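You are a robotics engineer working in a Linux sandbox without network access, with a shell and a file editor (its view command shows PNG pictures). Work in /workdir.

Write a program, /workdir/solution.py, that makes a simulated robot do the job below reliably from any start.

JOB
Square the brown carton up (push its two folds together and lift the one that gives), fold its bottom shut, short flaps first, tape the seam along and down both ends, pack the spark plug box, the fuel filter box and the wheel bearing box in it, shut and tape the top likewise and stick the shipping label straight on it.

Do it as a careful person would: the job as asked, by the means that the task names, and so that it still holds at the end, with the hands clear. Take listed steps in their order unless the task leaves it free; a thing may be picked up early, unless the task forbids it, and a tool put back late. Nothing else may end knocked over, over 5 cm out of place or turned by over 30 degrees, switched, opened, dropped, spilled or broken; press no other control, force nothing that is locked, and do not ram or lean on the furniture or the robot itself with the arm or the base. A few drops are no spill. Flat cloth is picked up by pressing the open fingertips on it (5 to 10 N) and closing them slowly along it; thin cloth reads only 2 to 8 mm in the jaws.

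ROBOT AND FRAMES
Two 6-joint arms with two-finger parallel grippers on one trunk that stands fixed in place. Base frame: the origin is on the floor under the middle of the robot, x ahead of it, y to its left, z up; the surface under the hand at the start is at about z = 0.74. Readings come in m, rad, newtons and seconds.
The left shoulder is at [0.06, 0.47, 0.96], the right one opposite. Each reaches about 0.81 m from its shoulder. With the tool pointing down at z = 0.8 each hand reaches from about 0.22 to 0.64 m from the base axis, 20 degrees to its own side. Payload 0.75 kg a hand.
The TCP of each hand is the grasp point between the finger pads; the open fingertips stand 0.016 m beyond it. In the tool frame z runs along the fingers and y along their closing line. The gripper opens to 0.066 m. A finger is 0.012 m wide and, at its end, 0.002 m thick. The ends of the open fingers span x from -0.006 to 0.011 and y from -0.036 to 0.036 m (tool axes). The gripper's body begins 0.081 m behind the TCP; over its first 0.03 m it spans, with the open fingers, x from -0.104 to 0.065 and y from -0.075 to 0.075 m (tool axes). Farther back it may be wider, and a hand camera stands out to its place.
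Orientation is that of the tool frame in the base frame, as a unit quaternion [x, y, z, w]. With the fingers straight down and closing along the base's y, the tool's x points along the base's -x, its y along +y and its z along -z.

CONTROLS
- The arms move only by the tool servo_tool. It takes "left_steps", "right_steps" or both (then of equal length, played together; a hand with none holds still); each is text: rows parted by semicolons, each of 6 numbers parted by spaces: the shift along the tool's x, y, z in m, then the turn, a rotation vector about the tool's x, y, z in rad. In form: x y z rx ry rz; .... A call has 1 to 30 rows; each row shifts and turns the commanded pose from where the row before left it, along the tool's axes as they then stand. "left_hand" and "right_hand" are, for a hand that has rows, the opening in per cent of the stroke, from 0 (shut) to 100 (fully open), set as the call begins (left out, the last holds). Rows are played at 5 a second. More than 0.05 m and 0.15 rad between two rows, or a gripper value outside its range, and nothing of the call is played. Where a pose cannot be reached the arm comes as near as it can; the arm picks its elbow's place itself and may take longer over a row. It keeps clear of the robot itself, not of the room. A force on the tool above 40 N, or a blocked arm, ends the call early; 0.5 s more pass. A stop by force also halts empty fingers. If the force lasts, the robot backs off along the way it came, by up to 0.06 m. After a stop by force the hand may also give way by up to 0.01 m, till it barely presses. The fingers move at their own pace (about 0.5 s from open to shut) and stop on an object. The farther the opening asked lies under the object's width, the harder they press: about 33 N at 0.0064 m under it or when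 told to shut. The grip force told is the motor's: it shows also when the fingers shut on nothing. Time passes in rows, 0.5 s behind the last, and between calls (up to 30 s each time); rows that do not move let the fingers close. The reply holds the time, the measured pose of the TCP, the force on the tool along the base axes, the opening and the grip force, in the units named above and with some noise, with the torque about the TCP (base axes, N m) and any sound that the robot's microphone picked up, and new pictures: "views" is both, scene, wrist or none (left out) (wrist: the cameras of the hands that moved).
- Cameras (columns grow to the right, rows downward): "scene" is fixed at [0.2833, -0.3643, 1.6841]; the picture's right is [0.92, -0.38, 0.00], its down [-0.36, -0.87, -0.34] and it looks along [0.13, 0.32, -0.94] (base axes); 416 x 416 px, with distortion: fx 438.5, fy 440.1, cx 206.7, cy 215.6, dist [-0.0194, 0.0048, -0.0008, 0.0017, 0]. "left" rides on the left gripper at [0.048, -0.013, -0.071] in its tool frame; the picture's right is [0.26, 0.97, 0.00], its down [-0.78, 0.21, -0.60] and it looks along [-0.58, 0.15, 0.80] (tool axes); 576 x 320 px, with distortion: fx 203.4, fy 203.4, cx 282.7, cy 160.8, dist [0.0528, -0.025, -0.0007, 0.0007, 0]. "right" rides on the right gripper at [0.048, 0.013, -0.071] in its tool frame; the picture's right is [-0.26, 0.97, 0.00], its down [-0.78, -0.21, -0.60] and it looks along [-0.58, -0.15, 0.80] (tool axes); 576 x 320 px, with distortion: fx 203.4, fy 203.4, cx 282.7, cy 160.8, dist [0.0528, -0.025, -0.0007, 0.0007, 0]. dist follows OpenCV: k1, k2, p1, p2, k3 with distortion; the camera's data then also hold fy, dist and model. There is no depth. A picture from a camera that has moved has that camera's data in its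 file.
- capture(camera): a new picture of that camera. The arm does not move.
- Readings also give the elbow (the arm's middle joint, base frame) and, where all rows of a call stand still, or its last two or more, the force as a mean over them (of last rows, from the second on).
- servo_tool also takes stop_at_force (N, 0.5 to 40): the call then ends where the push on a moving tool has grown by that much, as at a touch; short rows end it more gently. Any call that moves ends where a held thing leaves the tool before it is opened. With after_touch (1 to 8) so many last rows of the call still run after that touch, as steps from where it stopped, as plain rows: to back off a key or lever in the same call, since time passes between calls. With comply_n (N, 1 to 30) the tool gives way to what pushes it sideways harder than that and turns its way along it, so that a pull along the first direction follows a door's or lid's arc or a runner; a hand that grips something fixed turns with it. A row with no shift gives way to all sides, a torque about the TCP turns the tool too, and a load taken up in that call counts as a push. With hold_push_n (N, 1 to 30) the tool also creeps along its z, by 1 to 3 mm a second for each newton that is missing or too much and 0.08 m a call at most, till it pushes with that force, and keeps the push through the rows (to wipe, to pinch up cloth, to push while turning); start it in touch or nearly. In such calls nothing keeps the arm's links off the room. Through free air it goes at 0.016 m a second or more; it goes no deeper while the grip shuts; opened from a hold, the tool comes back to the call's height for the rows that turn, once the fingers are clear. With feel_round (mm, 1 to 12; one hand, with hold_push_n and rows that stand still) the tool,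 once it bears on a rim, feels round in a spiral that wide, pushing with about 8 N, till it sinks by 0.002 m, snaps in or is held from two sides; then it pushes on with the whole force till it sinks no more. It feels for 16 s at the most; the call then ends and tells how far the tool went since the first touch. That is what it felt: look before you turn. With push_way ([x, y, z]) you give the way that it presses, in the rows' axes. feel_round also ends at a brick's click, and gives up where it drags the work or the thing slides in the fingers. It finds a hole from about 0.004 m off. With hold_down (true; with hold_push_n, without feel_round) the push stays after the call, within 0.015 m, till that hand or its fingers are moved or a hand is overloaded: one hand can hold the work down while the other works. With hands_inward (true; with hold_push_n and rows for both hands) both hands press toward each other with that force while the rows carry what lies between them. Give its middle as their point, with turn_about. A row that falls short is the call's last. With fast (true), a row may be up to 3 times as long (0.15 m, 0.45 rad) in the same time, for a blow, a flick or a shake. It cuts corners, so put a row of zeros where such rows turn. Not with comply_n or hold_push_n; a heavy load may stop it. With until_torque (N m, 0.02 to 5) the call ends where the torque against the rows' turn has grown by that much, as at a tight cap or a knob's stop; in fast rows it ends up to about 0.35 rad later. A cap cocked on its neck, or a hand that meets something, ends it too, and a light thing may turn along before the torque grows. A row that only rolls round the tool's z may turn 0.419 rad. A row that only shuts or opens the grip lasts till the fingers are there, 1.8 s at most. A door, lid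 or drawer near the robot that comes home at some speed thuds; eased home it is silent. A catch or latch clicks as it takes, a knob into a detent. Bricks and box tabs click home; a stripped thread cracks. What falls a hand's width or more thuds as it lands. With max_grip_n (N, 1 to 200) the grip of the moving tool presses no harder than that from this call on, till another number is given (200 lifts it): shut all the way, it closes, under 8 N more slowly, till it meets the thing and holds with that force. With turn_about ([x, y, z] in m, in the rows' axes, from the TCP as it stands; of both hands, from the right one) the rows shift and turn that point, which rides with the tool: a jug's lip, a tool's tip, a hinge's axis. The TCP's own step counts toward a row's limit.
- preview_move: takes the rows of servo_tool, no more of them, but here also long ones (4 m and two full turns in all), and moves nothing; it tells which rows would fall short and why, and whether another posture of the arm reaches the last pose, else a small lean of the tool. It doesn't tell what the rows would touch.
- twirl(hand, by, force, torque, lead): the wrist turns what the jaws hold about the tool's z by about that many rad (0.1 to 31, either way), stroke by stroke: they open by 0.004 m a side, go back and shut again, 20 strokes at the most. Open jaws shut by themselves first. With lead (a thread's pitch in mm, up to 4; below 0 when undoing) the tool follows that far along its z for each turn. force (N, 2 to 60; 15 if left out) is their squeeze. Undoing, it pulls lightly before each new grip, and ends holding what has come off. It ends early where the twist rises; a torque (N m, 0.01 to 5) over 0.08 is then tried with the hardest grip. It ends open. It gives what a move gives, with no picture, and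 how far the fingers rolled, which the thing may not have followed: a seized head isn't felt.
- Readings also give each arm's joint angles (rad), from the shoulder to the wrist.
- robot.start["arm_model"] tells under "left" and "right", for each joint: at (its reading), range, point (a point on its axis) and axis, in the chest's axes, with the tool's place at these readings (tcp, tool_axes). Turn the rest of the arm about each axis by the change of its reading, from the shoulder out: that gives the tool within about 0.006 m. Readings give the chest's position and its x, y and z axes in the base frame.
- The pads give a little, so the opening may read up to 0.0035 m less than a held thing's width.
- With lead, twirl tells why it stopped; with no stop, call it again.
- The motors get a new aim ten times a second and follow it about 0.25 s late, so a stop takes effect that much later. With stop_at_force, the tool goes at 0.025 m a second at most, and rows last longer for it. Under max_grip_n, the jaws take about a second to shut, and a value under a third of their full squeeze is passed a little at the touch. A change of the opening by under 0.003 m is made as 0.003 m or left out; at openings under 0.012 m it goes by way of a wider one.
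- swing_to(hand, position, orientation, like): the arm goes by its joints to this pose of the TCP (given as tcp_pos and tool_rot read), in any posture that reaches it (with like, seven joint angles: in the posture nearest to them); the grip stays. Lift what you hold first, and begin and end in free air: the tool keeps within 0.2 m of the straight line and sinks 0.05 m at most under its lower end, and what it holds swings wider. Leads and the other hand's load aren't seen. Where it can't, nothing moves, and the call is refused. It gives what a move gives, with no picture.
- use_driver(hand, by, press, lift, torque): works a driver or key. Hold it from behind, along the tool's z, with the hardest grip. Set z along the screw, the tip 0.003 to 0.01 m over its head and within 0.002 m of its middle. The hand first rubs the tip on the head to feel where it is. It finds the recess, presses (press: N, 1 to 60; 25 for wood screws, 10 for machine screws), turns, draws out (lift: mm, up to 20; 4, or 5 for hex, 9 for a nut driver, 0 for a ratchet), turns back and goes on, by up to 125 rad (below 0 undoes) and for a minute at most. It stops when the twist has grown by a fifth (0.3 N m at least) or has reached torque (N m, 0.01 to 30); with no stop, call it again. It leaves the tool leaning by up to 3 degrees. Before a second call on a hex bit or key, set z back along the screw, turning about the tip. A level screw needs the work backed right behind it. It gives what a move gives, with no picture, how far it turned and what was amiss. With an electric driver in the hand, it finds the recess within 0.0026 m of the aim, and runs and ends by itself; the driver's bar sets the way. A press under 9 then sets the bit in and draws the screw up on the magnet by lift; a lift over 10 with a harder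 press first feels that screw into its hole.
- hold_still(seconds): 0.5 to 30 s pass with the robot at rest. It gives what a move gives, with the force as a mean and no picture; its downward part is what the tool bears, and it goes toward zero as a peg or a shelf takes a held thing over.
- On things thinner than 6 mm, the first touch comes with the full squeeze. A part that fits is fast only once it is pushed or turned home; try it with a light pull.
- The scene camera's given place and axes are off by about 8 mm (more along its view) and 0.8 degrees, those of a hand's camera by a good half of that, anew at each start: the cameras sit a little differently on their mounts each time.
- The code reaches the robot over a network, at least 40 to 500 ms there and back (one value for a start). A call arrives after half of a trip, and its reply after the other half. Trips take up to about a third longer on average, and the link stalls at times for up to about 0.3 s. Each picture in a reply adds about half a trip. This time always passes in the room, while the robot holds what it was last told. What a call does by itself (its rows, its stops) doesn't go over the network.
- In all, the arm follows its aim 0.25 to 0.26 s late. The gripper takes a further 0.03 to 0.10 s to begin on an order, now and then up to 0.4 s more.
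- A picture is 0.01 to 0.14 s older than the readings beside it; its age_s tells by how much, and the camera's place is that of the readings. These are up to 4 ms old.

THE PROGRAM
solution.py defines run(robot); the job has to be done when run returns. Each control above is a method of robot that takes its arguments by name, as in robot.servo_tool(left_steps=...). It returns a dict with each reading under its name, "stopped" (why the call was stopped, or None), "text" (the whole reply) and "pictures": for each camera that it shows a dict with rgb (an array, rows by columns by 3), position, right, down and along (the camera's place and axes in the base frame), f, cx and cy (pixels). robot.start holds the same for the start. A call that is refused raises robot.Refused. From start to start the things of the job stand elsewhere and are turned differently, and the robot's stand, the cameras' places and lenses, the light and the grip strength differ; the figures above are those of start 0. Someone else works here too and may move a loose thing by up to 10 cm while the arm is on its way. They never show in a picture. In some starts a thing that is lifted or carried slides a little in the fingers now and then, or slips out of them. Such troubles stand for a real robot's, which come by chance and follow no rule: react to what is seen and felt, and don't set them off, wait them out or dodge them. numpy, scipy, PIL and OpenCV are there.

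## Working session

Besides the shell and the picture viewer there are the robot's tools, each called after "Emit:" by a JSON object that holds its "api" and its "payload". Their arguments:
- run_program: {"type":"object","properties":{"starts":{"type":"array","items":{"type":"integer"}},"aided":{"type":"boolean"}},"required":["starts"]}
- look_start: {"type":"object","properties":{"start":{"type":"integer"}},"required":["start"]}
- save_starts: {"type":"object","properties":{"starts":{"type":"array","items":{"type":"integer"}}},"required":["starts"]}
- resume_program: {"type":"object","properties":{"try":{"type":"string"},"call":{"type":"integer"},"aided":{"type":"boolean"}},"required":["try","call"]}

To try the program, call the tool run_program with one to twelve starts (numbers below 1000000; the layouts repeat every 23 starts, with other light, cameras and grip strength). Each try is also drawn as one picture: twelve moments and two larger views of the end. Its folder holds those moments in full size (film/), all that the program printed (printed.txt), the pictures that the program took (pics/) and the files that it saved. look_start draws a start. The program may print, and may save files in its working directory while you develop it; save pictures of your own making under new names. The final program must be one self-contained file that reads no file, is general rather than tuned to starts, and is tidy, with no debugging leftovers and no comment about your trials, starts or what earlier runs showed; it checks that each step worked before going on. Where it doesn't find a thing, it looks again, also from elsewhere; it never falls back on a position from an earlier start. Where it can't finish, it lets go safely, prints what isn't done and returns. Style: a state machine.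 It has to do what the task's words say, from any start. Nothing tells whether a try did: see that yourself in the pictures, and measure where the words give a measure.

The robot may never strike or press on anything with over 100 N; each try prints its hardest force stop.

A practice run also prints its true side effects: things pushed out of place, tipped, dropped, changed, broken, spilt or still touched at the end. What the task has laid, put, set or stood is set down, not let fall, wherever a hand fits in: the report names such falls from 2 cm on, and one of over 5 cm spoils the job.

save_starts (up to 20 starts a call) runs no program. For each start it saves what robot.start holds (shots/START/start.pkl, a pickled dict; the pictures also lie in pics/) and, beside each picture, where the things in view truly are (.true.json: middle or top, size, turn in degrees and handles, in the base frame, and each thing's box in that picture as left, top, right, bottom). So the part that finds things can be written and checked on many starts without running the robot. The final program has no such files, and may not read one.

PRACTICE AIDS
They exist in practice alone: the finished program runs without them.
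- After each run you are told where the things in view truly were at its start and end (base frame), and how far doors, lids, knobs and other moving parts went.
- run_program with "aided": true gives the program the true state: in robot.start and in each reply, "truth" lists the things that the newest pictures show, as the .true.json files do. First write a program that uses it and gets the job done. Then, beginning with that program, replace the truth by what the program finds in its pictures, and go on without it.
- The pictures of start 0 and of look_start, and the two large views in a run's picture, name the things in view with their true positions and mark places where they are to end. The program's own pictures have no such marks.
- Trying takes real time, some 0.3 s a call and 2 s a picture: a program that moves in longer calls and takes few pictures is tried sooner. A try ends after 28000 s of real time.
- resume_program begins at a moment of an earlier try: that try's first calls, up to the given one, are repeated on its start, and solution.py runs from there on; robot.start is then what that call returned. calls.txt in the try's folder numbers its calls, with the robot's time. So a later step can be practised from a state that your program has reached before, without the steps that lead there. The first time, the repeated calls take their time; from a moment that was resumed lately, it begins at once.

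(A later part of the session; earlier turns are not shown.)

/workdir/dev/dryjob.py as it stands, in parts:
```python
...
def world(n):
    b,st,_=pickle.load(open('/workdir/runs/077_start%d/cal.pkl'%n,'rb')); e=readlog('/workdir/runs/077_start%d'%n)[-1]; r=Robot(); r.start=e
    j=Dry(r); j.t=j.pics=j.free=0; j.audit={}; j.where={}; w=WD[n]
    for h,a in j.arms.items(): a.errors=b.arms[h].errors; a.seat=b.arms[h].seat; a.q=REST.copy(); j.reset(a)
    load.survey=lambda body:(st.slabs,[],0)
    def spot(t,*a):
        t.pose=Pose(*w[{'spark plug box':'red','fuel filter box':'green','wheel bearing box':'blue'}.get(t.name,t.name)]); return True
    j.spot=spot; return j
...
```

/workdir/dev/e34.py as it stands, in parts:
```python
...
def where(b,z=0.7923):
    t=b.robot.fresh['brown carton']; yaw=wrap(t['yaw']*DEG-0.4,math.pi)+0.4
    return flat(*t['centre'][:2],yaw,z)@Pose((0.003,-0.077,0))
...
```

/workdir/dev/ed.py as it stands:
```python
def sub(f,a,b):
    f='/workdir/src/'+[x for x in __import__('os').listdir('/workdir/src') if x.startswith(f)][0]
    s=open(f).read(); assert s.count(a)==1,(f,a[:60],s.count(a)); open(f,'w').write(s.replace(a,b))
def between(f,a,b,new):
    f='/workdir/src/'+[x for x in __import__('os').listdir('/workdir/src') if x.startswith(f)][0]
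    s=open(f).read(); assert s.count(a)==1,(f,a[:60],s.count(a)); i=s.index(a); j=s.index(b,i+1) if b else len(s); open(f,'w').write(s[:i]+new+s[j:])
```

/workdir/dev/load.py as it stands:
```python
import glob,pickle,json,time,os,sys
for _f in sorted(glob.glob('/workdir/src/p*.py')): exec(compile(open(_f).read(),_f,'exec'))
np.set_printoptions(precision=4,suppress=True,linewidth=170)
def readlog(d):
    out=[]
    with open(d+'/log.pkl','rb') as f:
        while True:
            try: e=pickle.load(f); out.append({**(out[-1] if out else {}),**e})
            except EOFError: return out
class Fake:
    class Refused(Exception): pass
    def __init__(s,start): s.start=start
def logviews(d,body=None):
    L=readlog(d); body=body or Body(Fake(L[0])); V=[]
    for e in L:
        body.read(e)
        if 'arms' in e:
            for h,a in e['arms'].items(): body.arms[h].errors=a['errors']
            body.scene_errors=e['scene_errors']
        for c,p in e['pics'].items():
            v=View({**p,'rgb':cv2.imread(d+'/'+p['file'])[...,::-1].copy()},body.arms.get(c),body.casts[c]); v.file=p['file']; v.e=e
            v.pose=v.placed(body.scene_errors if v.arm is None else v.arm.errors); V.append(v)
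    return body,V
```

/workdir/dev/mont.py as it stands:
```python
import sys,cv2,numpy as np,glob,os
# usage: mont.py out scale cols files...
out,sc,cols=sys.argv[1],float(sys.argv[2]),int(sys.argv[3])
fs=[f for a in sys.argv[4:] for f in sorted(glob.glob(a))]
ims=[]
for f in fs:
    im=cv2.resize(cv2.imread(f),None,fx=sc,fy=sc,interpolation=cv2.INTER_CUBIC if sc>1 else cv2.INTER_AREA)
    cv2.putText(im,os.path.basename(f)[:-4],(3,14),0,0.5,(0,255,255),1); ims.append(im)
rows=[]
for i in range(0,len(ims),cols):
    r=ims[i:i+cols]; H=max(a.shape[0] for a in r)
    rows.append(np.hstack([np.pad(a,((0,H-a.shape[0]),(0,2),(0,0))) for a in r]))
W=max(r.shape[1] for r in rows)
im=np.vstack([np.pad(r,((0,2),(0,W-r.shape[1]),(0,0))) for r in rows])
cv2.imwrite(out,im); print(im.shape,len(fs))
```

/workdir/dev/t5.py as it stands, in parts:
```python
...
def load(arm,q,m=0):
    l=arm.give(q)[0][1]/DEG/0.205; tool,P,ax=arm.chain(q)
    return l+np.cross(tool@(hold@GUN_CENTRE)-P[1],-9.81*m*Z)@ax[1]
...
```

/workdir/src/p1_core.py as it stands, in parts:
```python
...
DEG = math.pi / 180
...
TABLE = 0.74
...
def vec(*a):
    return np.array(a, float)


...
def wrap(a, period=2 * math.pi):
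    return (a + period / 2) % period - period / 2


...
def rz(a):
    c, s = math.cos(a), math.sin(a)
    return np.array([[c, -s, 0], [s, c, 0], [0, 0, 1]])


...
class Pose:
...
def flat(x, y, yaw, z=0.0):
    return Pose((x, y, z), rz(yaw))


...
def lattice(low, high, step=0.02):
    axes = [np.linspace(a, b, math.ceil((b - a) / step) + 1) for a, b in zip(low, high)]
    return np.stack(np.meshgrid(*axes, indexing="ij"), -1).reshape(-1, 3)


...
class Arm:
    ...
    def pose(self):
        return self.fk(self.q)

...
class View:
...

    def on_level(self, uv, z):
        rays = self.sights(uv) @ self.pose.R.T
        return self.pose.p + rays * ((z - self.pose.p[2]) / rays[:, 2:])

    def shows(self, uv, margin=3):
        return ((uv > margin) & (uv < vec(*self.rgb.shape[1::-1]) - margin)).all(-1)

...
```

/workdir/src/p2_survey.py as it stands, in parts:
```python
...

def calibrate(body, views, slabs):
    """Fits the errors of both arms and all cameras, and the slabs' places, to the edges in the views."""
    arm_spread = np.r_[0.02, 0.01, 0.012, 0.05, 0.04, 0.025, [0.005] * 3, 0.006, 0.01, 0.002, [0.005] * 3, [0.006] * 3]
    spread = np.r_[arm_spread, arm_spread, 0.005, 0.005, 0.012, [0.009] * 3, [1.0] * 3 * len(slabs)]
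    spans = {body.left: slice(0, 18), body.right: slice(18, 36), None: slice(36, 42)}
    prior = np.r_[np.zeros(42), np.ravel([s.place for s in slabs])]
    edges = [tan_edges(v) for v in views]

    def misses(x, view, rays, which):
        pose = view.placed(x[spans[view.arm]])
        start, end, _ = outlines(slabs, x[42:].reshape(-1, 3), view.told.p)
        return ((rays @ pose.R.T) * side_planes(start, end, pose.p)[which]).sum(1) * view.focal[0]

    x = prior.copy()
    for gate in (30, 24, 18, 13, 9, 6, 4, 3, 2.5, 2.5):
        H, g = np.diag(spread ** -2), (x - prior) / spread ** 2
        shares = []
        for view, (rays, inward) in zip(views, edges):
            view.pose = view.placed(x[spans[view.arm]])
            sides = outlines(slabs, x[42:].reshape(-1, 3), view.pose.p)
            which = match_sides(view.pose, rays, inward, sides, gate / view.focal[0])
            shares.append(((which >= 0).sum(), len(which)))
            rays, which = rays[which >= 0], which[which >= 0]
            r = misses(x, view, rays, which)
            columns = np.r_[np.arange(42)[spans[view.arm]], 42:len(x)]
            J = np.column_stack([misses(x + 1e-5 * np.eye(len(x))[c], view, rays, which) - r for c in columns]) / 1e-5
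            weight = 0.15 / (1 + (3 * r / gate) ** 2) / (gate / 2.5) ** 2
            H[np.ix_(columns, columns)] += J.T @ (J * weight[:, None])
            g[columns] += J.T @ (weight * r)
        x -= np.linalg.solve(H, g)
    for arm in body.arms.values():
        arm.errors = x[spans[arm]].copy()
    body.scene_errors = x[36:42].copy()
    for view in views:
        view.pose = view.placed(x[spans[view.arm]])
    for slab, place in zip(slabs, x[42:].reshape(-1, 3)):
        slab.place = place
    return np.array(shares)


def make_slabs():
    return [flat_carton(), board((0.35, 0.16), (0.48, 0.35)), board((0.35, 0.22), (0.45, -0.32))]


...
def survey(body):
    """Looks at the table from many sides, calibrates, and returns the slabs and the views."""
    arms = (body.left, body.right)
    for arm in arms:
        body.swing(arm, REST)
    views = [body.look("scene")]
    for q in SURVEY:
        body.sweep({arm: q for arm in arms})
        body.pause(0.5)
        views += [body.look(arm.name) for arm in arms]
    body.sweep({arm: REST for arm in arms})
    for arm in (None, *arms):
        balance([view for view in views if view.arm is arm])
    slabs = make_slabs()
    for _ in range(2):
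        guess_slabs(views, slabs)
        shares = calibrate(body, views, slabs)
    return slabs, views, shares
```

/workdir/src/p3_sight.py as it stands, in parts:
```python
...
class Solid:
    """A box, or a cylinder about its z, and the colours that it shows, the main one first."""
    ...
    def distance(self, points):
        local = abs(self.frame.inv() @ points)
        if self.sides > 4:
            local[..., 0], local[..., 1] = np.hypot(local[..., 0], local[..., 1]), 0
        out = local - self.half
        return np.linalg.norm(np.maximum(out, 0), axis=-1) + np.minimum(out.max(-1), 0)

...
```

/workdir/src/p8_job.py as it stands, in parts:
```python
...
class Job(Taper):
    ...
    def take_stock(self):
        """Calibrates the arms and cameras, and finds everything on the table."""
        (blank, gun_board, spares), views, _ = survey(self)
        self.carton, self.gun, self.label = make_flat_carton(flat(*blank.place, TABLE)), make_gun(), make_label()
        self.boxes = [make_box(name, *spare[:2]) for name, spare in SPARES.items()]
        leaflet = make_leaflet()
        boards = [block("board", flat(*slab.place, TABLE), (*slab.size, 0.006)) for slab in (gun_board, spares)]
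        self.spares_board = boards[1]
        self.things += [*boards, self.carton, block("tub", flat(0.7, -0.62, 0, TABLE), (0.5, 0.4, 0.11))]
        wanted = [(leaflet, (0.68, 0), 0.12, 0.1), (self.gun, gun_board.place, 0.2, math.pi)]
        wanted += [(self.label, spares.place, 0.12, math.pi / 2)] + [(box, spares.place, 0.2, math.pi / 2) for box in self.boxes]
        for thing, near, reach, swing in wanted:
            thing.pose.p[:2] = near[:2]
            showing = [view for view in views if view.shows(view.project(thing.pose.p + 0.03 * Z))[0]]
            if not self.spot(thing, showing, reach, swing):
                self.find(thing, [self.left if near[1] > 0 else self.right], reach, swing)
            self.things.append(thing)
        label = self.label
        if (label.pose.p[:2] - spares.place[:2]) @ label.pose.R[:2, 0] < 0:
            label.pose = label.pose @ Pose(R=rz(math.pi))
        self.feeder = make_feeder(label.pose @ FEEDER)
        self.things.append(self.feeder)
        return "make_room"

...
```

```bash
cd /workdir/dev; cat > dryrand.py <<'E'
"""python3 dev/dryrand.py mode first last : dry runs on random layouts. mode: n(ormal) s(pares +90) t(spares -90) g(un +90) h(gun -90)"""
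from dryjob import *
import types
def rect_pts(P,size): return P@lattice((-size[0]/2,-size[1]/2,0),(size[0]/2,size[1]/2,0),0.01)
def layout(seed,mode):
    rng=np.random.default_rng(seed); u=rng.uniform
    while True:
        dx=u(-0.07,0.02)
        C=flat(0.465+dx+u(-.03,.025),0.02+u(-.035,.03),u(-24,24)*DEG,TABLE)
        G=flat(u(0.41,0.6),u(0.295,0.385),u(-14,14)*DEG,TABLE)
        S=flat(0.48+dx+u(-.02,.015),u(-0.345,-0.262),u(-7,7)*DEG,TABLE)
        if mode in 'st': S=flat(u(0.37,0.45),u(-0.39,-0.35),(u(-6,6)+(90 if mode=='s' else -90))*DEG,TABLE)
        if mode in 'gh': G=flat(u(0.42,0.55),u(0.37,0.42),(u(-10,10)+(90 if mode=='g' else -90))*DEG,TABLE)
        L=flat(0.69+dx*0.8+u(-.01,.01),u(-0.13,0),u(-9,7)*DEG,TABLE)
        R=[(C,(0.252,0.37)),(G,(0.35,0.16)),(S,(0.35,0.22)),(L@Pose((0.075,0,0)),(0.15,0.42))]
        if all(Solid(a,(s[0]/2,s[1]/2,0.01)).distance(rect_pts(b,t)).min()>0.001 for (a,s),(b,t) in itertools.combinations(R,2)): return C,G,S,L
def rworld(seed,mode):
    j=world(20); C,G,S,L=layout(seed,mode); slabs=make_slabs()
    for s,P in zip(slabs,(C,G,S)): s.place=vec(*P.p[:2],wrap(P.yaw,math.pi) if s is not slabs[0] else P.yaw)
    load.survey=lambda body:(slabs,[])
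    at=lambda B,x,y,yaw,z: B@flat(x,y,yaw*DEG,z-TABLE)
    W={'leaflet':L,'tape gun':at(G,0.141,-0.05,0,0.775),'label':at(S,0.08,-0.02,0,0.821),'spark plug box':at(S,-0.125,-0.03,-90,0.759),
       'fuel filter box':at(S,-0.05,-0.055,-90,0.763),'wheel bearing box':at(S,-0.045,0.055,-90,0.758)}
    def spot(t,*a):
        t.pose=W[t.name]
        if t.name=='label': t.pose=Pose(t.pose.p,rz(wrap(t.pose.yaw,math.pi)))
        return True
    j.spot=spot; return j,' '.join('%.0f,%.0f,%.0f'%(P.p[0]*1000,P.p[1]*1000,P.yaw/DEG) for P in (C,G,S,L))
SKIP=('carton','tape gun','label')
if __name__=='__main__':
    mode=sys.argv[1]
    for n in range(int(sys.argv[2]),int(sys.argv[3])):
        j,txt=rworld(n,mode); j.state='take_stock'; seq=[]; err=''; t0=time.time()
        try:
            while j.state and len(seq)<60:
                j.attempt=seq.count(j.state) if j.state=='make_room' else 0
                seq.append(j.state); j.state=getattr(j,j.state)()
        except Trouble as e: err='TROUBLE %s %s %s %s'%(j.state,j.end,e,[l.strip() for l in traceback.format_exc().splitlines() if 'p7' in l or 'p8' in l][-1][-30:])
        bad=['%s %s:%s %.0f@%s'%(*k,d*1000,j.where[k][2] if k in j.where else '') for k,d in j.audit.items() if d<(-0.001 if k[2] not in('room','q4','bend','apart') else 0.002) and k[2] not in SKIP+('table','flat carton') and 'box' not in k[2] and (k[0],k[2])!=('fetch_labelt','feeder')]
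        print(mode,n,txt,'d%d'%(seq.count('make_room')-1),'fb%d'%seq.count('free_box'),err,'; '.join(bad),flush=True)
E
python3 - <<'E'
from ed import *
between('p1','    def on_level(self, uv, z):','    def shows(self','')
sub('p2','''        shares = []
        for view, (rays, inward)''','''        for view, (rays, inward)''')
sub('p2','''            shares.append(((which >= 0).sum(), len(which)))
''','')
sub('p2','''    return np.array(shares)
''','')
sub('p2','''        shares = calibrate(body, views, slabs)
    return slabs, views, shares''','''        calibrate(body, views, slabs)
    return slabs, views''')
sub('p8','views, _ = survey(self)','views = survey(self)')
E
sed -i 's/(st.slabs,\[\],0)/(st.slabs,[])/' dryjob.py; grep -n "on_level" *.py | cut -c1-60 | head -3; cd ..; time timeout 500 python3 dev/dryrand.py n 0 2
```

```text
Traceback (most recent call last):
  File "/workdir/dev/dryrand.py", line 33, in <module>
    j,txt=rworld(n,mode); j.state='take_stock'; seq=[]; err=''; t0=time.time()
          ~~~~~~^^^^^^^^
  File "/workdir/dev/dryrand.py", line 18, in rworld
    j=world(20); C,G,S,L=layout(seed,mode); slabs=make_slabs()
  File "/workdir/dev/dryjob.py", line 54, in world
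    b,st,_=pickle.load(open('/workdir/runs/077_start%d/cal.pkl'%n,'rb')); e=readlog('/workdir/runs/077_start%d'%n)[-1]; r=Robot(); r.start=e
                       ~~~~^^^^^^^^^^^^^^^^^^^^^^^^^^^^^^^^^^^^^^^^^^^^
FileNotFoundError: [Errno 2] No such file or directory: '/workdir/runs/077_start20/cal.pkl'

real	0m0.605s
user	0m0.742s
sys	0m0.052s
```

```bash
cd /workdir; sed -i 's/j=world(20)/j=world(0)/' dev/dryrand.py; time timeout 500 python3 dev/dryrand.py n 0 2
```

```text
n 0 408,-4,17 513,322,-2 394,-335,2 639,-50,-3 d0 fb0  fetch_gunb l:board -3@38; fetch_gunt l:board -3@38
n 1 453,14,-18 487,313,-7 487,-322,-0 700,-5,3 d0 fb0  fetch_gunb l:board -3@38; fetch_gunt l:board -3@38
real	0m39.185s
user	0m38.045s
sys	0m1.323s
```

```bash
cd /workdir; sed -i "s/and (k\[0\],k\[2\])!=('fetch_labelt','feeder')/and (k[0],k[2]) not in (('fetch_labelt','feeder'),('fetch_gunb','board'),('fetch_gunt','board'))/" dev/dryrand.py; export OMP_NUM_THREADS=1 OPENBLAS_NUM_THREADS=1; (python3 dev/dryrand.py n 2 42; python3 dev/dryrand.py s 0 6; python3 dev/dryrand.py g 0 4) > v/r1.txt 2>&1 & (python3 dev/dryrand.py n 42 82; python3 dev/dryrand.py t 0 6; python3 dev/dryrand.py h 0 4) > v/r2.txt 2>&1; wait; echo done
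```

```text
Still running in the background as job /tmp/bash_jobs.1000/937978dc3aef (pid 23626).
```

```bash
cd /workdir; cat v/r1.txt v/r2.txt | awk 'NF>8' | cut -c1-250; echo; cat v/r1.txt v/r2.txt | awk 'NF<=8{print $1,$7,$8}' | sort | uniq -c
```

```text
n 6 499,36,-22 449,371,-2 500,-335,-4 704,-31,-0 d0 fb0  fetch_boxt r:tub -2@272
n 16 457,29,4 425,361,5 487,-333,7 697,-13,6 d0 fb0  fetch_boxt r:tub -6@272
n 23 422,10,2 540,351,7 432,-291,1 674,-8,-9 d0 fb0  squareb r:board -3@125
n 24 417,22,0 517,346,10 423,-283,4 662,-77,6 d0 fb0  squareb r:board -3@125
n 30 410,-9,4 559,373,-5 415,-312,1 646,-46,5 d0 fb0  squareb r:board -3@125
n 34 413,1,7 502,366,11 422,-302,6 643,-42,3 d0 fb0  squareb r:board -3@125
n 35 505,-1,-20 543,308,7 489,-336,2 710,-69,-7 d1 fb0  fetch_boxt r:tub -7@272
s 0 417,19,-9 502,375,12 418,-376,89 652,-100,1 d1 fb1 TROUBLE free_box top the fuel filter box lies where the fingers cannot get at it job.py", line 300, in free_box stand_upb r:feeder* -7@187; stand_upb r:feeder -16@187; fetch_boxt r:tub -39@272; p
s 1 464,25,20 418,343,-1 417,-380,94 679,-64,3 d0 fb1 TROUBLE free_box top the fuel filter box lies where the fingers cannot get at it job.py", line 300, in free_box stand_upb r:feeder* -7@187; stand_upb r:feeder -19@187; fetch_boxt r:tub -51@272; pa
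s 2 405,38,-20 524,361,-9 415,-384,89 656,-75,1 d0 fb1 TROUBLE free_box top the fuel filter box lies where the fingers cannot get at it job.py", line 300, in free_box stand_upb r:feeder* -7@187; stand_upb r:feeder -16@187; fetch_boxt r:tub -37@272; p
s 3 386,37,4 428,334,-1 401,-369,89 642,-34,6 d1 fb0  stand_upb r:feeder* -8@187; stand_upb r:feeder -27@187; stand_upt r:feeder -1@187; fetch_boxt r:tub -24@272; packt r:tub* -19@323; packt r:feeder* -5@323
s 4 437,-8,-5 577,378,-7 389,-370,85 660,-62,2 d1 fb0  stand_upb r:feeder* -8@187; stand_upb r:feeder -27@187; stand_upt r:feeder* -1@187; stand_upt r:feeder -1@187; fetch_boxt r:tub -23@272; packt r:tub* -1@323; packt r:feeder* -9@323
s 5 482,18,-10 420,330,-3 422,-381,89 701,-13,5 d1 fb1 TROUBLE free_box top the fuel filter box lies where the fingers cannot get at it job.py", line 300, in free_box stand_upb r:feeder* -7@187; stand_upb r:feeder -12@187; fetch_boxt r:tub -45@272; p
g 0 417,19,-9 497,387,88 415,-298,-2 652,-100,1 d1 fb0 TROUBLE fetch_gun bottom the left arm cannot follow a path near [0.481 0.338 0.815] job.py", line 38, in fetch_gun squareb r:board -3@125; fetch_gunb l:room 0@
g 1 408,5,4 510,395,82 442,-295,6 654,-102,-7 d0 fb0 TROUBLE fetch_gun bottom the left arm cannot reach [0.507 0.346 0.845] job.py", line 25, in fetch_gun squareb r:board -3@125
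g 2 490,10,-15 481,405,82 504,-319,6 696,-104,5 d0 fb0 TROUBLE fetch_gun bottom the left arm cannot reach [0.479 0.356 0.845] job.py", line 25, in fetch_gun 
g 3 426,17,-18 447,407,88 454,-343,0 672,-12,-3 d0 fb0 TROUBLE fetch_gun bottom the left arm cannot follow a path near [0.434 0.359 0.812] job.py", line 38, in fetch_gun fetch_gunb l:room 0@
n 42 459,41,9 428,383,7 487,-334,-1 687,-10,1 d0 fb0  fetch_boxt r:tub -4@272
n 43 443,11,-1 578,353,9 464,-300,3 683,-101,6 d0 fb0  squareb r:board -1@123
n 46 451,3,6 587,303,4 499,-303,3 707,-65,4 d1 fb0  squareb r:board -3@125
n 47 473,13,-9 546,376,-9 485,-340,1 685,-32,6 d0 fb0  fetch_boxt r:tub -4@272
n 59 463,-7,-6 445,309,-14 477,-336,6 675,-38,-7 d0 fb0  fetch_boxt r:tub -5@272
n 62 461,36,-10 542,378,0 475,-276,-4 684,-127,-6 d0 fb0  squareb r:board -2@125
n 70 486,44,-3 589,354,12 476,-275,-3 688,-33,6 d1 fb0  squareb r:board -3@125
n 76 433,47,2 438,358,-7 451,-263,-1 659,-46,-5 d0 fb0  squareb r:board -2@125
t 4 437,-8,-5 577,378,-7 389,-370,-95 660,-62,2 d0 fb0  squareb r:board -3@125
h 0 417,19,-9 497,387,-92 415,-298,-2 652,-100,1 d1 fb0 TROUBLE fetch_gun bottom the left arm cannot reach [0.495 0.436 0.845] job.py", line 25, in fetch_gun squareb r:board -3@125
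h 1 408,5,4 510,395,-98 442,-295,6 654,-102,-7 d0 fb0 TROUBLE fetch_gun bottom the left arm cannot reach [0.512 0.444 0.845] job.py", line 25, in fetch_gun squareb r:board -3@125
h 2 490,10,-15 481,405,-98 504,-319,6 696,-104,5 d0 fb0 TROUBLE fetch_gun bottom the left arm cannot reach [0.483 0.454 0.845] job.py", line 25, in fetch_gun 
h 3 426,17,-18 447,407,-92 454,-343,0 672,-12,-3 d0 fb0 TROUBLE fetch_gun bottom the left arm cannot reach [0.444 0.456 0.845] job.py", line 25, in fetch_gun 

     57 n d0 fb0
      8 n d1 fb0
      4 t d0 fb0
      1 t d1 fb0
```

```bash
cd /workdir; awk 'length>120{print FILENAME":"FNR":"length}' src/p*.py | tr '\n' ' ' | sed 's/src\///g; s/_[a-z]*\.py//g'; python3 -c "import black" 2>&1 | tail -1; python3 -c "import pycodestyle" 2>&1 | tail -1; cd dev; python3 mont.py ../v/a.png 0.6 6 ../shots/{0,1,2,3,4,5,6,7,8,9,10,11,12,13,14,15,16,17}/pics/*scene.png
```

```text
p1:417:121 p1:423:127 p3:12:126 p3:127:122 p3:134:122 p3:182:121 p4:53:123 p4:82:124 p5:38:123 p5:76:122 p5:83:121 p5:167:131 p6:20:121 p6:71:122 p6:79:134 p6:150:121 p7:20:132 p7:63:142 p7:95:129 p7:130:137 p7:132:133 p7:133:122 p7:138:127 p7:159:124 p7:164:126 p7:167:123 p7:183:124 p7:193:145 p7:226:128 p7:236:125 p7:254:123 p7:275:126 p8:7:122 p8:10:122 p8:19:122 p8:54:123 p8:111:122 p8:115:125 p8:163:126 p8:167:126 p8:171:124 p8:196:122 p8:218:129 p8:233:123 p8:236:124 p8:276:135 p8:284:125 p8:286:131 p8:289:135 p8:364:121 p8:365:121 p8:390:134 p8:405:134 p9:14:122 ModuleNotFoundError: No module named 'black'
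ModuleNotFoundError: No module named 'pycodestyle'
(756, 1512, 3) 18
```

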